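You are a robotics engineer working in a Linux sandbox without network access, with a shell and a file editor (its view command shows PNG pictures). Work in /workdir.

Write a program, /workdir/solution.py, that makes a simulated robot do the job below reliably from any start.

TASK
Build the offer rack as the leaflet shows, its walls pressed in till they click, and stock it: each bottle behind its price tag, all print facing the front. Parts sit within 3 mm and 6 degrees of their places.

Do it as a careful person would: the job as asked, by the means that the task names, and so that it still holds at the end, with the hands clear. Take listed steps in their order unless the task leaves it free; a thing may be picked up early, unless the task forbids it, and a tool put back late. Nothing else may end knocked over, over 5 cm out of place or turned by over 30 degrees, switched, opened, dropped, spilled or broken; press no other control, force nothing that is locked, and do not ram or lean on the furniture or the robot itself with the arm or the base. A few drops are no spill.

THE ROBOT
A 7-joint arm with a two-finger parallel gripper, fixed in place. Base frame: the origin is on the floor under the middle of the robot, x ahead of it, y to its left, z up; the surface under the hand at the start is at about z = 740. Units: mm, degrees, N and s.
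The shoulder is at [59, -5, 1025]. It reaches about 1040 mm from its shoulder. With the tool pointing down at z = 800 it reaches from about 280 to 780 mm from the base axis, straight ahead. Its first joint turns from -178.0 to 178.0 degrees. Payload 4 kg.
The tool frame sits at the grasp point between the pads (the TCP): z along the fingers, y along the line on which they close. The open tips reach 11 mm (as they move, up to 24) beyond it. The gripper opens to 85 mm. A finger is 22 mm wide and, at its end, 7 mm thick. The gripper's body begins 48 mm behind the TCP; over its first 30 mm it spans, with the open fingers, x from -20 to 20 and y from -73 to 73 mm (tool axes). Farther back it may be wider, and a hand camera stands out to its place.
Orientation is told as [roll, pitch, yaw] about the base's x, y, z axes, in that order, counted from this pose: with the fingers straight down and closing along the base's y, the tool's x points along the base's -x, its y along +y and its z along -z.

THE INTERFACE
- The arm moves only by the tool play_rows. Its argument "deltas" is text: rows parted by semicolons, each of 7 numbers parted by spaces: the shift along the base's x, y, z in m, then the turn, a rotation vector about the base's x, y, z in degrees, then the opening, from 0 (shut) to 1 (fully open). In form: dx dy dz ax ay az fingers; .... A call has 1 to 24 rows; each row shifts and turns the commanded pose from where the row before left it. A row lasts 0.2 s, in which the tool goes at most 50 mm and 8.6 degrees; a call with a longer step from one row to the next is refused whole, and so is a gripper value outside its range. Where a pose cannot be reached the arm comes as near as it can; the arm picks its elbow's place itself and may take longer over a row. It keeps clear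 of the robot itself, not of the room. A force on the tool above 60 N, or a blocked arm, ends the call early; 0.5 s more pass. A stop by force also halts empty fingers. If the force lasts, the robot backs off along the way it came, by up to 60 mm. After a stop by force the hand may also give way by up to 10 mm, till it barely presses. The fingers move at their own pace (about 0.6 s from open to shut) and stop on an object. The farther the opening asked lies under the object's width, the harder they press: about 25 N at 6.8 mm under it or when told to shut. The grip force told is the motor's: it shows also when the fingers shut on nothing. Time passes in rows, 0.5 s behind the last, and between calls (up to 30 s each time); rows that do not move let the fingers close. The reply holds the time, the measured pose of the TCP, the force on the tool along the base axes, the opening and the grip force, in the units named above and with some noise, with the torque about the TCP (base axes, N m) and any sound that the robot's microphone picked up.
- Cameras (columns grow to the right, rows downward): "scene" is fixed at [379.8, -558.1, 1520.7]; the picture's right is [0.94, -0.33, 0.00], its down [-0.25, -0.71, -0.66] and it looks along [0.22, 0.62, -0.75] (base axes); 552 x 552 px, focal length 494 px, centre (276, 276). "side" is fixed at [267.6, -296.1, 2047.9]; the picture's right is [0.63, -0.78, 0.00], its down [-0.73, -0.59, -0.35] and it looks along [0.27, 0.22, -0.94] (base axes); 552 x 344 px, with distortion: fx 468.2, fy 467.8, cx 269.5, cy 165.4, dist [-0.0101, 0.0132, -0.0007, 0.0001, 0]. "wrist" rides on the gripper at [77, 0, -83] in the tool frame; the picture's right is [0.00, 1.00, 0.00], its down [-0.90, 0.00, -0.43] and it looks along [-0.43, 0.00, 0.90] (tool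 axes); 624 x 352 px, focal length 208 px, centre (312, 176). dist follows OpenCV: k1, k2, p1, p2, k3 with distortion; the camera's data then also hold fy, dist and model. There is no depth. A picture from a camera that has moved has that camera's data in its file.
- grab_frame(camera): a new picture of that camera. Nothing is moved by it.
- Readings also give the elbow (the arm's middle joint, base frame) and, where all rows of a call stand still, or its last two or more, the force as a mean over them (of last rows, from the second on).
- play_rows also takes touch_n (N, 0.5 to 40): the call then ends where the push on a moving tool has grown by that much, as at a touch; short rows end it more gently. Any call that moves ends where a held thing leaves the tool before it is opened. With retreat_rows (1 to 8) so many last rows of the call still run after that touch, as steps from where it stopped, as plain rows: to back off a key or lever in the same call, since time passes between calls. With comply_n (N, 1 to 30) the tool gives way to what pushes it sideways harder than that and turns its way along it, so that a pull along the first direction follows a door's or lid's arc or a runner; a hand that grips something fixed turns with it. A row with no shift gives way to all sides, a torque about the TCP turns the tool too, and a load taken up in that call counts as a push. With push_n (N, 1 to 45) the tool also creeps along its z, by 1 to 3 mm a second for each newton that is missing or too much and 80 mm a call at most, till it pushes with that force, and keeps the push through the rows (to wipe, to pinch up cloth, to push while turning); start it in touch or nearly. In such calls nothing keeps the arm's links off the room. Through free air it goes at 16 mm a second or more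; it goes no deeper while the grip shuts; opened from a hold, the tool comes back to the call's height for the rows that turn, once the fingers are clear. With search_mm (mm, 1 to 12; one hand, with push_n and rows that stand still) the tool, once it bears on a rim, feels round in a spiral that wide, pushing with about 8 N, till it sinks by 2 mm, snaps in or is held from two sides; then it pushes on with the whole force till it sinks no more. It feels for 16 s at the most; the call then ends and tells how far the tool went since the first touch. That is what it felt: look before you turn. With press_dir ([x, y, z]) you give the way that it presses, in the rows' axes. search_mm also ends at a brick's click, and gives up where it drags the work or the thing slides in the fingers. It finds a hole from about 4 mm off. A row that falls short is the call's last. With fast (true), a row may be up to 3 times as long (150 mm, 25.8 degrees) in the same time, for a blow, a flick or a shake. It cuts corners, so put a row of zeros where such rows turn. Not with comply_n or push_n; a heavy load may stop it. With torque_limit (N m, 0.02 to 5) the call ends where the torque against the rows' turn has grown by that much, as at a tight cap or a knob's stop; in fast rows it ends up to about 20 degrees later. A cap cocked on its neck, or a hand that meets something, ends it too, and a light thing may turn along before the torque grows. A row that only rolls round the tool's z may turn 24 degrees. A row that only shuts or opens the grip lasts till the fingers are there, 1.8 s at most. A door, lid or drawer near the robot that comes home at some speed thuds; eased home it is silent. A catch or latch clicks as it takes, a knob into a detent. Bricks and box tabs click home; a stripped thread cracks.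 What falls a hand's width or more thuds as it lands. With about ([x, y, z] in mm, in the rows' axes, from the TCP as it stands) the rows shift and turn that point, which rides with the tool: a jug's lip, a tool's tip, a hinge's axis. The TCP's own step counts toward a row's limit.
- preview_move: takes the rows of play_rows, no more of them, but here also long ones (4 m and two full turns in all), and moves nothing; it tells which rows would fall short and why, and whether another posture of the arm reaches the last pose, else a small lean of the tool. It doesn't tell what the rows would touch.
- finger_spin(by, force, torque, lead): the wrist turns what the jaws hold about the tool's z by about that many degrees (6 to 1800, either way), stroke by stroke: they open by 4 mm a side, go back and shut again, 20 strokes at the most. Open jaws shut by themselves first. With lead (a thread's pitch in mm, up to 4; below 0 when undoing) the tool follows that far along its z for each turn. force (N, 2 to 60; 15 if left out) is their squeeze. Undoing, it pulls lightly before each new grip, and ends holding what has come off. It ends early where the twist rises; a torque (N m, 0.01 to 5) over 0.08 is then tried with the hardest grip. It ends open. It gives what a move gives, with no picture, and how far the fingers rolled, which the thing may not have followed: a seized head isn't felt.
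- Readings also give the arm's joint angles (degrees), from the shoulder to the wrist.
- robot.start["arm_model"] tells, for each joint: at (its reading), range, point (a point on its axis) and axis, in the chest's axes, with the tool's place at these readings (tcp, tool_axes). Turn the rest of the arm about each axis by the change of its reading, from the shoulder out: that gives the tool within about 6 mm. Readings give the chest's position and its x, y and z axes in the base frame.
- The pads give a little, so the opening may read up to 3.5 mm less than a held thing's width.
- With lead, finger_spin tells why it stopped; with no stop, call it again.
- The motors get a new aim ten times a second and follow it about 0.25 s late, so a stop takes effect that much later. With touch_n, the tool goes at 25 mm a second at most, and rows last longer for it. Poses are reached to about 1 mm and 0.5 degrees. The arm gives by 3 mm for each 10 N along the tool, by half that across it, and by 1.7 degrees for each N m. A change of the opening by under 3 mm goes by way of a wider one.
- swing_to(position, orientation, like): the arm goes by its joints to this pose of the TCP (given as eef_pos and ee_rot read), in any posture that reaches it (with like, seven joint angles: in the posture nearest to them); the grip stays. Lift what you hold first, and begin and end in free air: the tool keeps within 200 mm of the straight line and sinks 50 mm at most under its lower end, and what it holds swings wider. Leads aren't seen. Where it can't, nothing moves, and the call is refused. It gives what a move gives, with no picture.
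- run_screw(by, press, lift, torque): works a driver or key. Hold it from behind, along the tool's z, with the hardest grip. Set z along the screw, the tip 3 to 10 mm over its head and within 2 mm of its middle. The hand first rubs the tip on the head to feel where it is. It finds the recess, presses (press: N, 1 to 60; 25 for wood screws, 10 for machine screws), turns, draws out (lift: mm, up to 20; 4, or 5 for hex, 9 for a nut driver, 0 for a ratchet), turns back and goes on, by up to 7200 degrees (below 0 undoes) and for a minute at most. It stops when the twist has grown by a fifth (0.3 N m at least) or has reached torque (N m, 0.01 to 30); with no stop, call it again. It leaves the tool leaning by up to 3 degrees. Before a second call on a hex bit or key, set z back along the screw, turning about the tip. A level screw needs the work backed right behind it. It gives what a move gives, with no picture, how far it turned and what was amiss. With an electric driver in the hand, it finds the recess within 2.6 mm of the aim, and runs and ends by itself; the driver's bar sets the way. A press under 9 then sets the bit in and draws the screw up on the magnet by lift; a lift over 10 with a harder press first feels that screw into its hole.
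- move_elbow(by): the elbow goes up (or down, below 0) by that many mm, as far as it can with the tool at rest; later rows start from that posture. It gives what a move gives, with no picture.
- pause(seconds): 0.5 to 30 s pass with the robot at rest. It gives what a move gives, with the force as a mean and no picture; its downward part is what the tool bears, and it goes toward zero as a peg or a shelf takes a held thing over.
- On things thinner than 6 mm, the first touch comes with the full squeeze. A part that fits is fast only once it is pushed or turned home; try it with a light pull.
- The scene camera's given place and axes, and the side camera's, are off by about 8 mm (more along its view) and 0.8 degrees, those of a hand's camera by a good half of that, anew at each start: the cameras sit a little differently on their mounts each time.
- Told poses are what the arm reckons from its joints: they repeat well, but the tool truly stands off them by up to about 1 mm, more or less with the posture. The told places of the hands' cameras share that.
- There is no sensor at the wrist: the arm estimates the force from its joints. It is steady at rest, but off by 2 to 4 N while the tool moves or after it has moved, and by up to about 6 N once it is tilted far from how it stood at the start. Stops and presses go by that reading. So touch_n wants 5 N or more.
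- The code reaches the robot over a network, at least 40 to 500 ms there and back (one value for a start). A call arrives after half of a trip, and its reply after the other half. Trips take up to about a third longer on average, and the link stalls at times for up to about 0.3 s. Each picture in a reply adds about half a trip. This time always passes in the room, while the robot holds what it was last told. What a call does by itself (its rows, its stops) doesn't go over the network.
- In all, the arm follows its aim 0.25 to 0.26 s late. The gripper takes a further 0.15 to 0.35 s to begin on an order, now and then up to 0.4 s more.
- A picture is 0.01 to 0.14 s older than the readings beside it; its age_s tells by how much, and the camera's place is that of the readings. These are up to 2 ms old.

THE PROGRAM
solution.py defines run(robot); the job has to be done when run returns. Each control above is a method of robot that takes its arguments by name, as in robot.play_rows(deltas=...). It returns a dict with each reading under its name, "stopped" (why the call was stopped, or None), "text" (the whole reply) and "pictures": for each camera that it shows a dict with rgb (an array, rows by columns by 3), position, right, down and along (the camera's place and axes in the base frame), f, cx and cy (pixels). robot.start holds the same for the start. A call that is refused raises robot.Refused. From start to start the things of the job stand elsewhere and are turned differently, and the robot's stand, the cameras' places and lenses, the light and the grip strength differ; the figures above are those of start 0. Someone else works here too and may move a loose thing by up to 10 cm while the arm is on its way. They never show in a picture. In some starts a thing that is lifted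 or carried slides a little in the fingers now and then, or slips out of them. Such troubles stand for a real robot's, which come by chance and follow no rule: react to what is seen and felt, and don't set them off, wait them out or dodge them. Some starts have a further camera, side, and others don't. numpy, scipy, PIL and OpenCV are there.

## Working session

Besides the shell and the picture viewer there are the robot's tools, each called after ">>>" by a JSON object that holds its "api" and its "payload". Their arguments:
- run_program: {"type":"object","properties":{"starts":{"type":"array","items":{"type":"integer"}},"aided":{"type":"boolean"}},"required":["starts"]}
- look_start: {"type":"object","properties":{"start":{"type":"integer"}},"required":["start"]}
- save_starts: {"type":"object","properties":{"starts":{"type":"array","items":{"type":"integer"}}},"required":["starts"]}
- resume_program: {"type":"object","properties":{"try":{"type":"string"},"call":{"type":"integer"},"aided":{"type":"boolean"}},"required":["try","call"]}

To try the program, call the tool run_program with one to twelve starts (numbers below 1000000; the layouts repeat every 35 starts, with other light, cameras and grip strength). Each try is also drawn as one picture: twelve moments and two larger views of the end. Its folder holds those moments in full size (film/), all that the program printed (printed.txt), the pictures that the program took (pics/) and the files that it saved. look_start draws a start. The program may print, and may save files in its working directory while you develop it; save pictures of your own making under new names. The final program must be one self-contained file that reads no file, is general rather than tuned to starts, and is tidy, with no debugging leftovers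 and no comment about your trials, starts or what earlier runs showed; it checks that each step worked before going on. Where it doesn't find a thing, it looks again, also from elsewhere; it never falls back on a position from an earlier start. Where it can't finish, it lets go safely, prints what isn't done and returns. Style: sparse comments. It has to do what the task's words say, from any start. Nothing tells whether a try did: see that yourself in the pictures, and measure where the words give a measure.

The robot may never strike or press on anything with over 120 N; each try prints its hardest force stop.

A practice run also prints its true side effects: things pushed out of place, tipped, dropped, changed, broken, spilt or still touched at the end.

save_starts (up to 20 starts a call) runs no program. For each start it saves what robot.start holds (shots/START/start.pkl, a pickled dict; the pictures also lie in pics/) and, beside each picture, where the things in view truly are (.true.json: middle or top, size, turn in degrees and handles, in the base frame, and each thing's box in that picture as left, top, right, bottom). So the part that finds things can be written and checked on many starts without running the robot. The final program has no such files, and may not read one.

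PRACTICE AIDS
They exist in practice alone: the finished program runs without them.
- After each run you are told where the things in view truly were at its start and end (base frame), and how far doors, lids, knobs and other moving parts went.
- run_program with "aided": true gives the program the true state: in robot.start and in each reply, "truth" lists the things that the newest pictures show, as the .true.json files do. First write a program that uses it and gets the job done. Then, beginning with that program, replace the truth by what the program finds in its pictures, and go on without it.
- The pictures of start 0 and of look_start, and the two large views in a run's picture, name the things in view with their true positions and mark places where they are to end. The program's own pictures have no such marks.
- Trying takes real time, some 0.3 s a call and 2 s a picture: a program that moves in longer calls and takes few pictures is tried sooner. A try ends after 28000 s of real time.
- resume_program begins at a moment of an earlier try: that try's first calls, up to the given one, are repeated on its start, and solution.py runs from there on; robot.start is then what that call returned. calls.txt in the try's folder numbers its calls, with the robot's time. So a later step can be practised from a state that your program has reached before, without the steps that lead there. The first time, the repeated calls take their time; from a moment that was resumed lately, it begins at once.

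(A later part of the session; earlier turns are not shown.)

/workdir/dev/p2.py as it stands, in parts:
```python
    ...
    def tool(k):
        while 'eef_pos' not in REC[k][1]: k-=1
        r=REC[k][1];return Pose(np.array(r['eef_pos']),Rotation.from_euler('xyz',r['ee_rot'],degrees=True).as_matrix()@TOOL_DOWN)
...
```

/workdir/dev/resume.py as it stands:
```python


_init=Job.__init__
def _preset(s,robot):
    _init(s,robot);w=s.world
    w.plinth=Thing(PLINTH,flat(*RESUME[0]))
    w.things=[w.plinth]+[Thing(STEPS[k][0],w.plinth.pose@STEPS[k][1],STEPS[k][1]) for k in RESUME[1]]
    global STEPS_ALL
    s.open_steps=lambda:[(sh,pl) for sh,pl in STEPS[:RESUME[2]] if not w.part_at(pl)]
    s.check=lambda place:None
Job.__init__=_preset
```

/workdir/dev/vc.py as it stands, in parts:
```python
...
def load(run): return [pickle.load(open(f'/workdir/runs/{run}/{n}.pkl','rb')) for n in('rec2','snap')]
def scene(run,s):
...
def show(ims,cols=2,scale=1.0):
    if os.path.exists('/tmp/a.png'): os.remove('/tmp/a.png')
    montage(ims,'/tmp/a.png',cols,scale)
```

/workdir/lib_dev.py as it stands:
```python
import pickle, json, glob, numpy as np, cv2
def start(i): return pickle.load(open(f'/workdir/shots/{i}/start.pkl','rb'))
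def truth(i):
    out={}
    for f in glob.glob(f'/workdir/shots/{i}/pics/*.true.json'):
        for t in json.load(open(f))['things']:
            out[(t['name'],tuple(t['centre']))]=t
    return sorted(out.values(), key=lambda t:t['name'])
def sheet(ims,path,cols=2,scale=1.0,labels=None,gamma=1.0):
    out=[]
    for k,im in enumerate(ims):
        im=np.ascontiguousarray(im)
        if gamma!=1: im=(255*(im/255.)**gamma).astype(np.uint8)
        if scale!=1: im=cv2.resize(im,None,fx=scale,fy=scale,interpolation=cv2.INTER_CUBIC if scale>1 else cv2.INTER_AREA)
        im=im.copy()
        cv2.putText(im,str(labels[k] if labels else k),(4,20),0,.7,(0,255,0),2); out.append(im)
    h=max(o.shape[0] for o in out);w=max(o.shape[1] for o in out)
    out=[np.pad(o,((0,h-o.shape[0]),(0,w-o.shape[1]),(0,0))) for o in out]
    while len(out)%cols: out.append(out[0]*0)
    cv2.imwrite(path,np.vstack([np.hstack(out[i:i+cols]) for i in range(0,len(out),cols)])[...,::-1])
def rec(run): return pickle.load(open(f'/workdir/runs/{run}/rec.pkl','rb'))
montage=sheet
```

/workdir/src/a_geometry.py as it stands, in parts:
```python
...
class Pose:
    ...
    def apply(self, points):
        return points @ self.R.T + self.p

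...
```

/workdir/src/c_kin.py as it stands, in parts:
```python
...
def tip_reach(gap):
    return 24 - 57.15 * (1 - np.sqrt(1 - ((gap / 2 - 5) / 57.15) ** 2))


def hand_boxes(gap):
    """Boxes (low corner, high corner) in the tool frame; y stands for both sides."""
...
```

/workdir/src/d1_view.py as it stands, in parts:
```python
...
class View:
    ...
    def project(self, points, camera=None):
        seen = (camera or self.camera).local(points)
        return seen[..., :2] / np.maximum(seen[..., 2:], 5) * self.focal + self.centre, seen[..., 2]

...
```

```bash
cd /workdir && cat > /tmp/t1.py <<'E'
exec(open('/workdir/dev/vc.py').read())
ims=[]
for run,want in (('026_start262',60),('026_start262',22),('026_start277',85)):
    c=[s for s in load(run)[1] if s['kind']=='confirm' and abs(s['views'][-1][2]-want)<3]
    w,views,th,held=scene(run,c[1]);v=views[-1]
    # rectify onto the plane x=+11 of the tool
    y,z=np.meshgrid(np.arange(-5,85,.2),np.arange(30,-50,-.2))
    P=v.tool.apply(np.dstack([np.full(y.shape,11.),y,z]));u,_=v.project(P)
    im=cv2.remap((255*(v.rgb/255)**.45).astype('u1'),u.astype('f4'),None,cv2.INTER_CUBIC)
    px=lambda y,z:(int((y+5)*5),int((30-z)*5))
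    for lo,hi in hand_boxes(v.gap)[:3]: cv2.rectangle(im,px(lo[1],lo[2]),px(hi[1],hi[2]),(0,255,0),1)
    g=v.gap/2;t=tip_reach(v.gap);cv2.line(im,px(g+7,t),px(g+7,t-38),(255,0,0),1)
    for k in range(0,40,10): cv2.line(im,px(g+13,t-k),px(g+16,t-k),(255,255,0),1)
    ims.append(im)
show(ims,3)
E
python3 /tmp/t1.py
```

```text
(no output)
```

View /tmp/a.png

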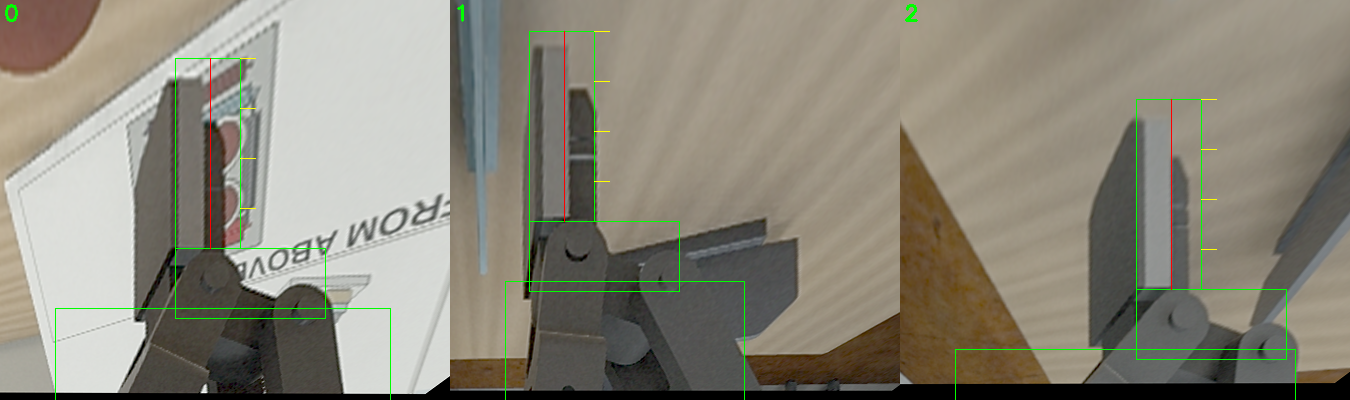

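```bash
cd /workdir && ls && wc -l src/*.py && cat build.sh build_res.sh
```

```text
build.sh
build_exp.sh
build_res.sh
build_true.sh
dev
lib_dev.py
pics
runs
shots
solution.py
src
src_old
src_old2
src_old3
src_old4
src_old5
src_old6
src_old7
src_old8
src_old9
start0
   143 src/a_geometry.py
   276 src/b_shapes.py
   106 src/c_kin.py
   135 src/d1_view.py
   254 src/d2_fit.py
   399 src/d3_world.py
   575 src/e_plan.py
   168 src/f_arm.py
   359 src/g_job.py
  2415 total
#!/bin/bash
# usage: build.sh [dev|stress]
cd /workdir
cat src/{a_geometry,b_shapes,c_kin,d1_view,d2_fit,d3_world,e_plan,f_arm,g_job}.py > solution.py
[ -n "$1" ] && cat dev/spy.py >> solution.py
[ "$1" = stress ] && cat dev/stress.py >> solution.py
python3 -c "compile(open('solution.py').read(),'solution.py','exec')" && wc -l solution.py
#!/bin/bash
# usage: build_res.sh "(x,y,yaw),[seated],last_step" tries
cd /workdir; ./build.sh dev; echo "RESUME=($1)
TRIES=$2" >> solution.py; cat dev/resume.py >> solution.py
```

```bash
cd /workdir && cat src/a_geometry.py src/b_shapes.py
```

```text
"""Build and stock the offer rack, guided by the wrist camera. Units: mm, degrees, N."""
from collections import Counter, defaultdict
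from dataclasses import dataclass, replace
from functools import cached_property, lru_cache, partial, reduce
from heapq import heappop, heappush
from itertools import count, islice, pairwise, product
from operator import attrgetter, itemgetter

import cv2
import numpy as np
from scipy.ndimage import gaussian_filter1d, maximum_filter1d
from scipy.spatial import ConvexHull, cKDTree
from scipy.spatial.transform import Rotation

TABLE = 740.0
UP = np.array([0.0, 0.0, 1.0])
TOOL_DOWN = np.diag([-1.0, 1.0, -1.0])
COST, FIRST = attrgetter("cost"), itemgetter(0)


def wrap(angle, period=360):
    return (angle + period / 2) % period - period / 2


def rot(axis, angle):
    c, s = np.cos(np.radians(angle)), np.sin(np.radians(angle))
    i, j = (axis + 1) % 3, (axis + 2) % 3
    m = np.zeros(np.shape(angle) + (3, 3))
    m[..., axis, axis] = 1
    m[..., i, i] = m[..., j, j] = c
    m[..., j, i], m[..., i, j] = s, -s
    return m


def unit(v):
    return v / (np.linalg.norm(v, axis=-1, keepdims=True) + 1e-9)


def bearing(v):
    return float(np.degrees(np.arctan2(v[1], v[0])))


def roll_pitch_yaw(R):
    yaw = bearing(R[:, 0])
    rest = rot(2, -yaw) @ R
    return [bearing((rest[1, 1], -rest[1, 2])), bearing((rest[0, 0], -rest[2, 0])), yaw]


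@dataclass(frozen=True, eq=False)
class Pose:
    p: np.ndarray
    R: np.ndarray

    def __matmul__(self, other):
        return Pose(self.p + self.R @ other.p, self.R @ other.R)

    def inverse(self):
        return Pose(-self.R.T @ self.p, self.R.T)

    def apply(self, points):
        return points @ self.R.T + self.p

    def local(self, points):
        return (points - self.p) @ self.R

    def shifted(self, by):
        return Pose(self.p + by, self.R)

    def raised(self, by):
        return self.shifted(by * UP)

    def step_to(self, other):
        turn = Rotation.from_matrix(other.R @ self.R.T).as_rotvec(degrees=True)
        return np.r_[other.p - self.p, turn]

    def near(self, other, distance, angle):
        step = self.step_to(other)
        return np.linalg.norm(step[:3]) < distance and np.linalg.norm(step[3:]) < angle

    def stepped(self, step):
        return Pose(self.p + step[:3], Rotation.from_rotvec(step[3:], degrees=True).as_matrix() @ self.R)

    @property
    def yaw(self):
        return bearing(self.R[:, 0])

    @property
    def lean(self):
        return float(np.degrees(np.arccos(min(1.0, abs(self.R[2, 2])))))


def flat(x, y, yaw, z=TABLE):
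    return Pose(np.array([x, y, z], float), rot(2, yaw))


HERE = flat(0, 0, 0, 0)


def dot(a, b):
    return (a * b).sum(-1)


def sheet(corner, u, v, step):
    """Points that cover the parallelogram spanned by u and v."""
    a, b = (np.linspace(0, 1, int(np.linalg.norm(w) / step) + 2) for w in (u, v))
    return (np.add(corner, a[:, None, None] * u) + b[:, None] * v).reshape(-1, 3)


def ring(radius, z, sides=32):
    return radius * rot(2, np.arange(sides) * 360 / sides)[:, :, 0] + z * UP


class Solid:
    """The convex hull of some corners."""

    def __init__(self, corners):
        self.hull = ConvexHull(np.array(list(corners), float))
        self.corners = self.hull.points
        self.planes = np.unique(self.hull.equations.round(4) + 0.0, axis=0).astype(np.float32)

    def hit(self, eye, rays):
        """How far along each ray the solid begins (inf: it is missed)."""
        slope = self.planes[:, :3] @ rays.T.astype(np.float32) + np.float32(1e-9)
        reach = -(self.planes @ np.r_[eye, 1]).astype(np.float32)[:, None] / slope
        enter, leave = np.where(slope < 0, reach, -np.inf).max(0), np.where(slope > 0, reach, np.inf).min(0)
        return np.where((enter < leave) & (enter > 0), enter, np.inf)

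    def distance(self, points):
        """About how far outside the points lie; negative within."""
        return (points @ self.planes[:, :3].T + self.planes[:, 3]).max(-1)

    def creases(self):
        """The ends of each edge and the normals of its two faces."""
        hull = self.hull
        for k, others in enumerate(hull.neighbors):
            for j, other in enumerate(others):
                normals = hull.equations[[k, other], :3]
                if other > k and normals[0] @ normals[1] < 0.9999:
                    yield *self.corners[np.delete(hull.simplices[k], j)], *normals


def box(low, high):
    return Solid(product(*zip(low, high)))


# ---------------------------------------------------------------- the parts
# A part's frame stands under its middle, with x along its length and the print facing -y.

WOOD, FLOOR, WHITE, RED, BLUE, DARK, PURPLE, YELLOW, OTHER = range(9)
FOOT = 10.0
PLINTH_TOP = 22.0
BESIDE_CAP = 36.0


class Shape:
    period, edge_step, creases_show, clicks = 360, 4.0, False, False

    def paint(self, points):
        return np.full(len(points), self.colour)

    def rests(self):
        """The ways in which it can stand or lie on a level surface."""
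        return HERE,

    def lines(self):
        for solid in self.solids:
            yield from solid.creases()

    def distance(self, points):
        return np.min([solid.distance(points) for solid in self.solids], 0)

    @cached_property
    def corners(self):
        return np.vstack([solid.corners for solid in self.solids])

    @cached_property
    def patches(self):
        """Points spread over the surface, in no order, with their outward areas and their paint."""
        facets = np.vstack([solid.corners[solid.hull.simplices] for solid in self.solids])
        normals = np.vstack([solid.hull.equations[:, :3] for solid in self.solids])
        areas = np.linalg.norm(np.cross(facets[:, 1] - facets[:, 0], facets[:, 2] - facets[:, 0]), axis=1) / 2
        k = np.arange(1, 521)
        facet = np.searchsorted(np.cumsum(areas), k * 0.819173 % 1 * areas.sum())
        a, b = np.sqrt(k * 0.671044 % 1), k * 0.549700 % 1
        points = np.einsum("ij,jik->jk", np.array([1 - a, a * b, a * (1 - b)]), facets[facet])
        plain = (self.distance(points + 0.3 * normals[facet]) > 0) & (self.paint(points) != OTHER)
        return points[plain], normals[facet[plain]] * areas.sum() / len(k), self.paint(points[plain])

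    @cached_property
    def area(self):
        return np.linalg.norm(self.patches[1], axis=1).sum()

    @cached_property
    def edges(self):
        """Points along the edges, each with the edge's direction and the normals on its two sides."""
        found = []
        for start, end, a, b in self.lines():
            steps = max(1, round(np.linalg.norm(end - start) / self.edge_step))
            found += [(start + (k + 0.5) / steps * (end - start), unit(end - start), a, b) for k in range(steps)]
        return np.array(found).transpose(1, 0, 2)


class Plate(Shape):
    """A wall or a price tag: a thin plate on a wider foot."""

    def __init__(self, name, colour, length, height, thick, foot, bite, chamfer=0, panel=None):
        self.name, self.colour, self.panel = name, colour, panel
        self.length, self.height, self.thick, self.foot, self.bite = length, height, thick, foot, bite
        self.period = 360 if panel else 180
        self.clicks = length > 100
        self.radius = length / 2
        self.edge_step = min(length / 20, 4.0)
        self.width = thick
        self.open_gap, self.lift = 22, 62 if chamfer else 42
        self.release_gap = 14 if self.clicks else 8
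        outline = (self.radius, FOOT), (self.radius, height - chamfer), (self.radius - chamfer, height)
        self.solids = (Solid((sx * x, sy * thick / 2, z) for (x, z), sx, sy in product(outline, (-1, 1), (-1, 1))),
                       box((-foot[0] / 2, -foot[1] / 2, 0), (foot[0] / 2, foot[1] / 2, FOOT + 0.2)))
        face = sheet((-length / 2, 0, FOOT), (length, 0, 0), (0, 0, height - FOOT), 6)
        face = face[length / 2 - abs(face[:, 0]) + height - face[:, 2] >= chamfer - 1]
        top = sheet((-foot[0] / 2, -foot[1] / 2, FOOT), (foot[0], 0, 0), (0, foot[1], 0), 8)
        side = np.array([0, thick / 2, 0])
        self.skin = np.vstack([face + side, face - side, top, top * (1, 1, 0)])

    def paint(self, points):
        colour, top = self.panel or (self.colour, 0)
        x, y, z = points.T
        printed = (y < 0.1 - self.thick / 2) & (z > FOOT + 1) & (abs(x) < self.radius - 1)
        title = printed & (abs(x) < 0.65 * self.radius) & (z < self.height - 1) & bool(self.panel)
        return np.where(printed & (z < top), colour, np.where(title, OTHER, self.colour))

    def rests(self):
        tilt = 90 + np.degrees(np.arctan2((self.foot[1] - self.thick) / 2, self.height - FOOT))
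        lying = Pose(np.array([0, self.height / 2, self.foot[1] / 2 + 1]), rot(0, tilt))
        return (HERE, lying, lying @ HALF_TURN)[:3 if self.panel else 2]

    def holds(self):
        """Tool poses in the part's frame, each with a measure of how poor a hold it is."""
        offsets = (0, -12, 12, -25, 25, -38, 38) if self.clicks else (0, -10, 10)
        for flip, tilt, x in product((0, 180), range(-64, 65, 8), offsets):
            if abs(x) > self.foot[0] / 2 - 9:
                continue
            R = rot(1, tilt) @ rot(2, flip) @ TOOL_DOWN
            tip = np.array([x + 9 * R[0, 2], 0, self.height - self.bite + 11 * abs(R[2, 0])])
            tool = Pose(tip - tip_reach(self.thick) * R[:, 2], R)
            if hand_clearance(tool, self.open_gap, self.skin, first=3) > 6:
                yield tool, (tilt / 26) ** 2 + (x / 22) ** 2

    def foot_holds(self):
        """Holds across the height of the foot for a plate that lies, each with a measure of how poor it is."""
        end = min(self.foot[0] / 2 + 2, BESIDE_CAP)
        for side, x, flip, skew in product((1, -1), (end, -end), (0, 180), (0, 20, -20) if self.length > 120 else (0,)):
            R = rot(2, skew) @ rot(0, -90 * side) @ rot(2, flip) @ TOOL_DOWN
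            tip = np.array([x, side * (self.thick / 2 + 11 * abs(R[0, 2])), FOOT / 2])
            yield Pose(tip - tip_reach(FOOT) * R[:, 2], R), abs(skew) / 8


class Bottle(Shape):
    height, radius = 85.0, 24.5
    width, open_gap, release_gap, lift, bite = 40, 60, 47, 94, 18
    body = (23.5, 0), (24.5, 3), (24.5, 62), (23, 65), (19, 67)
    cap = (19.2, 67), (19.2, 85)
    solids = tuple(Solid(np.vstack([ring(r, z) for r, z in profile])) for profile in (body, cap))
    skin = np.vstack([ring(24.5, z, 24) for z in range(0, 61, 10)] + [ring(r, z, 24) for r, z in (*cap, (20, 76), (10, 85))])

    def __init__(self, name, colour, title):
        self.name, self.colour = name, colour
        # The label's light print: from and to which angle and height, and how light.
        self.blocks = ((-title, title, 40, 52, 0.9), (-46, 46, 28, 36, 0.6), (-32, 32, 19, 24, 0.5),
                       (-160, -75, 19, 51, 0.2), (71, 119, 19, 51, 0.2), (129, 176, 17, 41, 1.0))

    def rests(self):
        lying = Pose(np.array([0, self.height / 2, self.radius]), rot(0, 90))
        return HERE, lying

    def paint(self, points):
        bands = np.array([WHITE, YELLOW, self.colour, WHITE, YELLOW, self.colour])
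        return bands[np.searchsorted((5, 15, 55, 67.5, 74), points[:, 2])]

    def holds(self):
        """The hand always leans: square to the bottle, it may drag that aside as it opens."""
        for turn, tilt in product(range(0, 360, 15), filter(None, range(-50, 91, 10))):
            R = rot(2, turn) @ rot(1, tilt) @ TOOL_DOWN
            higher = 2 * abs(R[2, 0])
            tool = Pose((78 + higher) * UP - (tip_reach(self.width) - 11 + higher) * R[:, 2], R)
            yield tool, min((tilt / 20) ** 2, abs(tilt) / 14)


class Plinth(Shape):
    name, colour, edge_step, creases_show = "plinth", WHITE, 7.0, True
    size, height, radius = (152.0, 172.0), PLINTH_TOP, 115.0
    pockets = ((0, 63.5, 111.2, 23.2), (0, -48, 111.2, 13.2),
               (-59, 7.5, 13.2, 77.4), (0, 7.5, 13.2, 77.4), (59, 7.5, 13.2, 77.4),
               (-29.5, -69.2, 41.2, 13.2), (29.5, -69.2, 41.2, 13.2))
    solids = box((-76, -86, 0), (76, 86, PLINTH_TOP)),
    skin = sheet((-76, -86, PLINTH_TOP), (152, 0, 0), (0, 172, 0), 8)

    def lines(self):
        yield from super().lines()
        for x, y, width, depth in self.pockets:
            corners = (-1, -1), (1, -1), (1, 1), (-1, 1)
            rim = np.array([(x + a * width / 2, y + b * depth / 2, PLINTH_TOP) for a, b in corners])
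            for start, end in zip(rim, np.roll(rim, 1, 0)):
                yield start, end, UP, UP


class Rack(Shape):
    """The plinth together with what has been put on it."""
    name, colour, edge_step = "rack", WHITE, 7.0
    height, radius, skin = Plinth.height, Plinth.radius, Plinth.skin

    def __init__(self, parts):
        parts = Thing(PLINTH, HERE, HERE), *parts
        self.pieces = [(part.shape, part.place, solid) for part in parts for solid in part.shape.solids]
        self.solids = [Solid(place.apply(solid.corners)) for _, place, solid in self.pieces]

    def paint(self, points):
        """White counts on the plinth alone: in shade, the header's panel looks like wood."""
        nearest = np.argmin([solid.distance(points) for solid in self.solids], 0)
        paint = np.choose(nearest, [shape.paint(place.local(points)) for shape, place, _ in self.pieces])
        return np.where((paint == WHITE) & (nearest > 0), OTHER, paint)


class Leaflet(Shape):
    """The leaning board on its base sheet; its frame stands under the middle of its lower edge."""
    name, colour, edge_step = "leaflet", WHITE, 10.0
    height, radius = 265.0, 250.0
    solids = (Solid((x, y, z) for x in (-210, 210) for y, z in ((0, 2), (4, 0), (152, 265), (156, 263))),
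              box((-210, 2, 0), (210, 190, 3)))
    skin = np.vstack([sheet((-210, 0, 0), (420, 0, 0), (0, 152, 265), 10),
                      sheet((-210, 190, 0), (420, 0, 0), (0, -38, 265), 20)])


class Table(Shape):
    name, colour = "table", WOOD

    def __init__(self, outline):
        self.solids = Solid(np.vstack([outline - 0.5 * UP, outline - 20 * UP])),
        self.outline = cv2.convexHull(outline[:, :2].astype(np.float32))[:, 0]

    def inland(self, point):
        """How far the point lies within the edge."""
        return cv2.pointPolygonTest(self.outline, point[:2].tolist(), True)


PLINTH, LEAFLET = Plinth(), Leaflet()
HEADER = Plate("header board", RED, 128, 188, 3, (110, 22), bite=42, panel=(WHITE, 132))
FENCE = Plate("front fence", BLUE, 128, 44, 4, (110, 12), bite=28)
DIVIDER = Plate("divider", DARK, 105, 56, 4, (76.4, 12), bite=33, chamfer=16)
IRON_TAG = Plate("iron price tag", RED, 54, 36, 3, (40, 12), bite=21, panel=(YELLOW, 26.5))
LUTEIN_TAG = Plate("lutein price tag", PURPLE, 54, 36, 3, (40, 12), bite=21, panel=(YELLOW, 26.5))
IRON, LUTEIN = Bottle("iron bottle", RED, 26), Bottle("lutein bottle", PURPLE, 38)

# The leaflet's steps, each with its place in the plinth's frame.
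SEAT = PLINTH_TOP - FOOT
STEPS = (
    (HEADER, flat(0, 63.5, 0, SEAT)),
    (FENCE, flat(0, -48, 0, SEAT)),
    (DIVIDER, flat(0, 7.5, 90, SEAT)),
    (DIVIDER, flat(-59, 7.5, 90, SEAT)),
    (DIVIDER, flat(59, 7.5, 90, SEAT)),
    (IRON_TAG, flat(-29.5, -69.2, 0, SEAT)),
    (LUTEIN_TAG, flat(29.5, -69.2, 0, SEAT)),
    (IRON, flat(-29.5, 34.5, 0, PLINTH_TOP)),
    (IRON, flat(-29.5, -19.5, 0, PLINTH_TOP)),
    (LUTEIN, flat(29.5, 34.5, 0, PLINTH_TOP)),
    (LUTEIN, flat(29.5, -19.5, 0, PLINTH_TOP)),
)
HALF_TURN = flat(0, 0, 180, 0)

# The shifts and turns, along the base's axes, in which a pose may be unknown.
LEVEL, FREE = np.array([1, 1, 0, 0, 0, 1.0]), np.ones(6)


@dataclass(eq=False)
class Thing:
    shape: Shape
    pose: Pose
    place: Pose = None
    askew: bool = False

    @property
    def skin(self):
        return self.pose.apply(self.shape.skin)

    @property
    def upright(self):
        return not self.askew and bool(self.pose.R[2, 2] > 0.99)

    @property
    def freedom(self):
        round_about = isinstance(self.shape, Bottle) and self.upright
        return FREE if self.askew else LEVEL * (1, 1, 1, 1, 1, not round_about)

    @property
    def middle(self):
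        return self.pose.apply(self.shape.height / 2 * UP)

    def tumbled(self, R):
        """The thing turned about its middle, in its own axes."""
        middle = self.shape.height / 2 * UP
        return Thing(self.shape, self.pose @ Pose(middle - R @ middle, R), askew=True)

    def levelled(self):
        """The thing as it would be if it had sunk into each of its rests on the table."""
        for rest in self.shape.rests():
            axis = 0 if rest is HERE else 2
            level = Thing(self.shape, flat(0, 0, bearing(self.pose.R[:, axis]) - bearing(rest.R[:, axis])) @ rest)
            yield replace(level, pose=level.pose.shifted((self.middle - level.middle) * (1, 1, 0)))


def ways(shape, pose):
    """The poses that look the same as this one."""
    return [pose, pose @ HALF_TURN] if shape.period == 180 else [pose]


@lru_cache(maxsize=None)
def holds(shape):
    return sorted(shape.holds(), key=lambda hold: hold[1])
```

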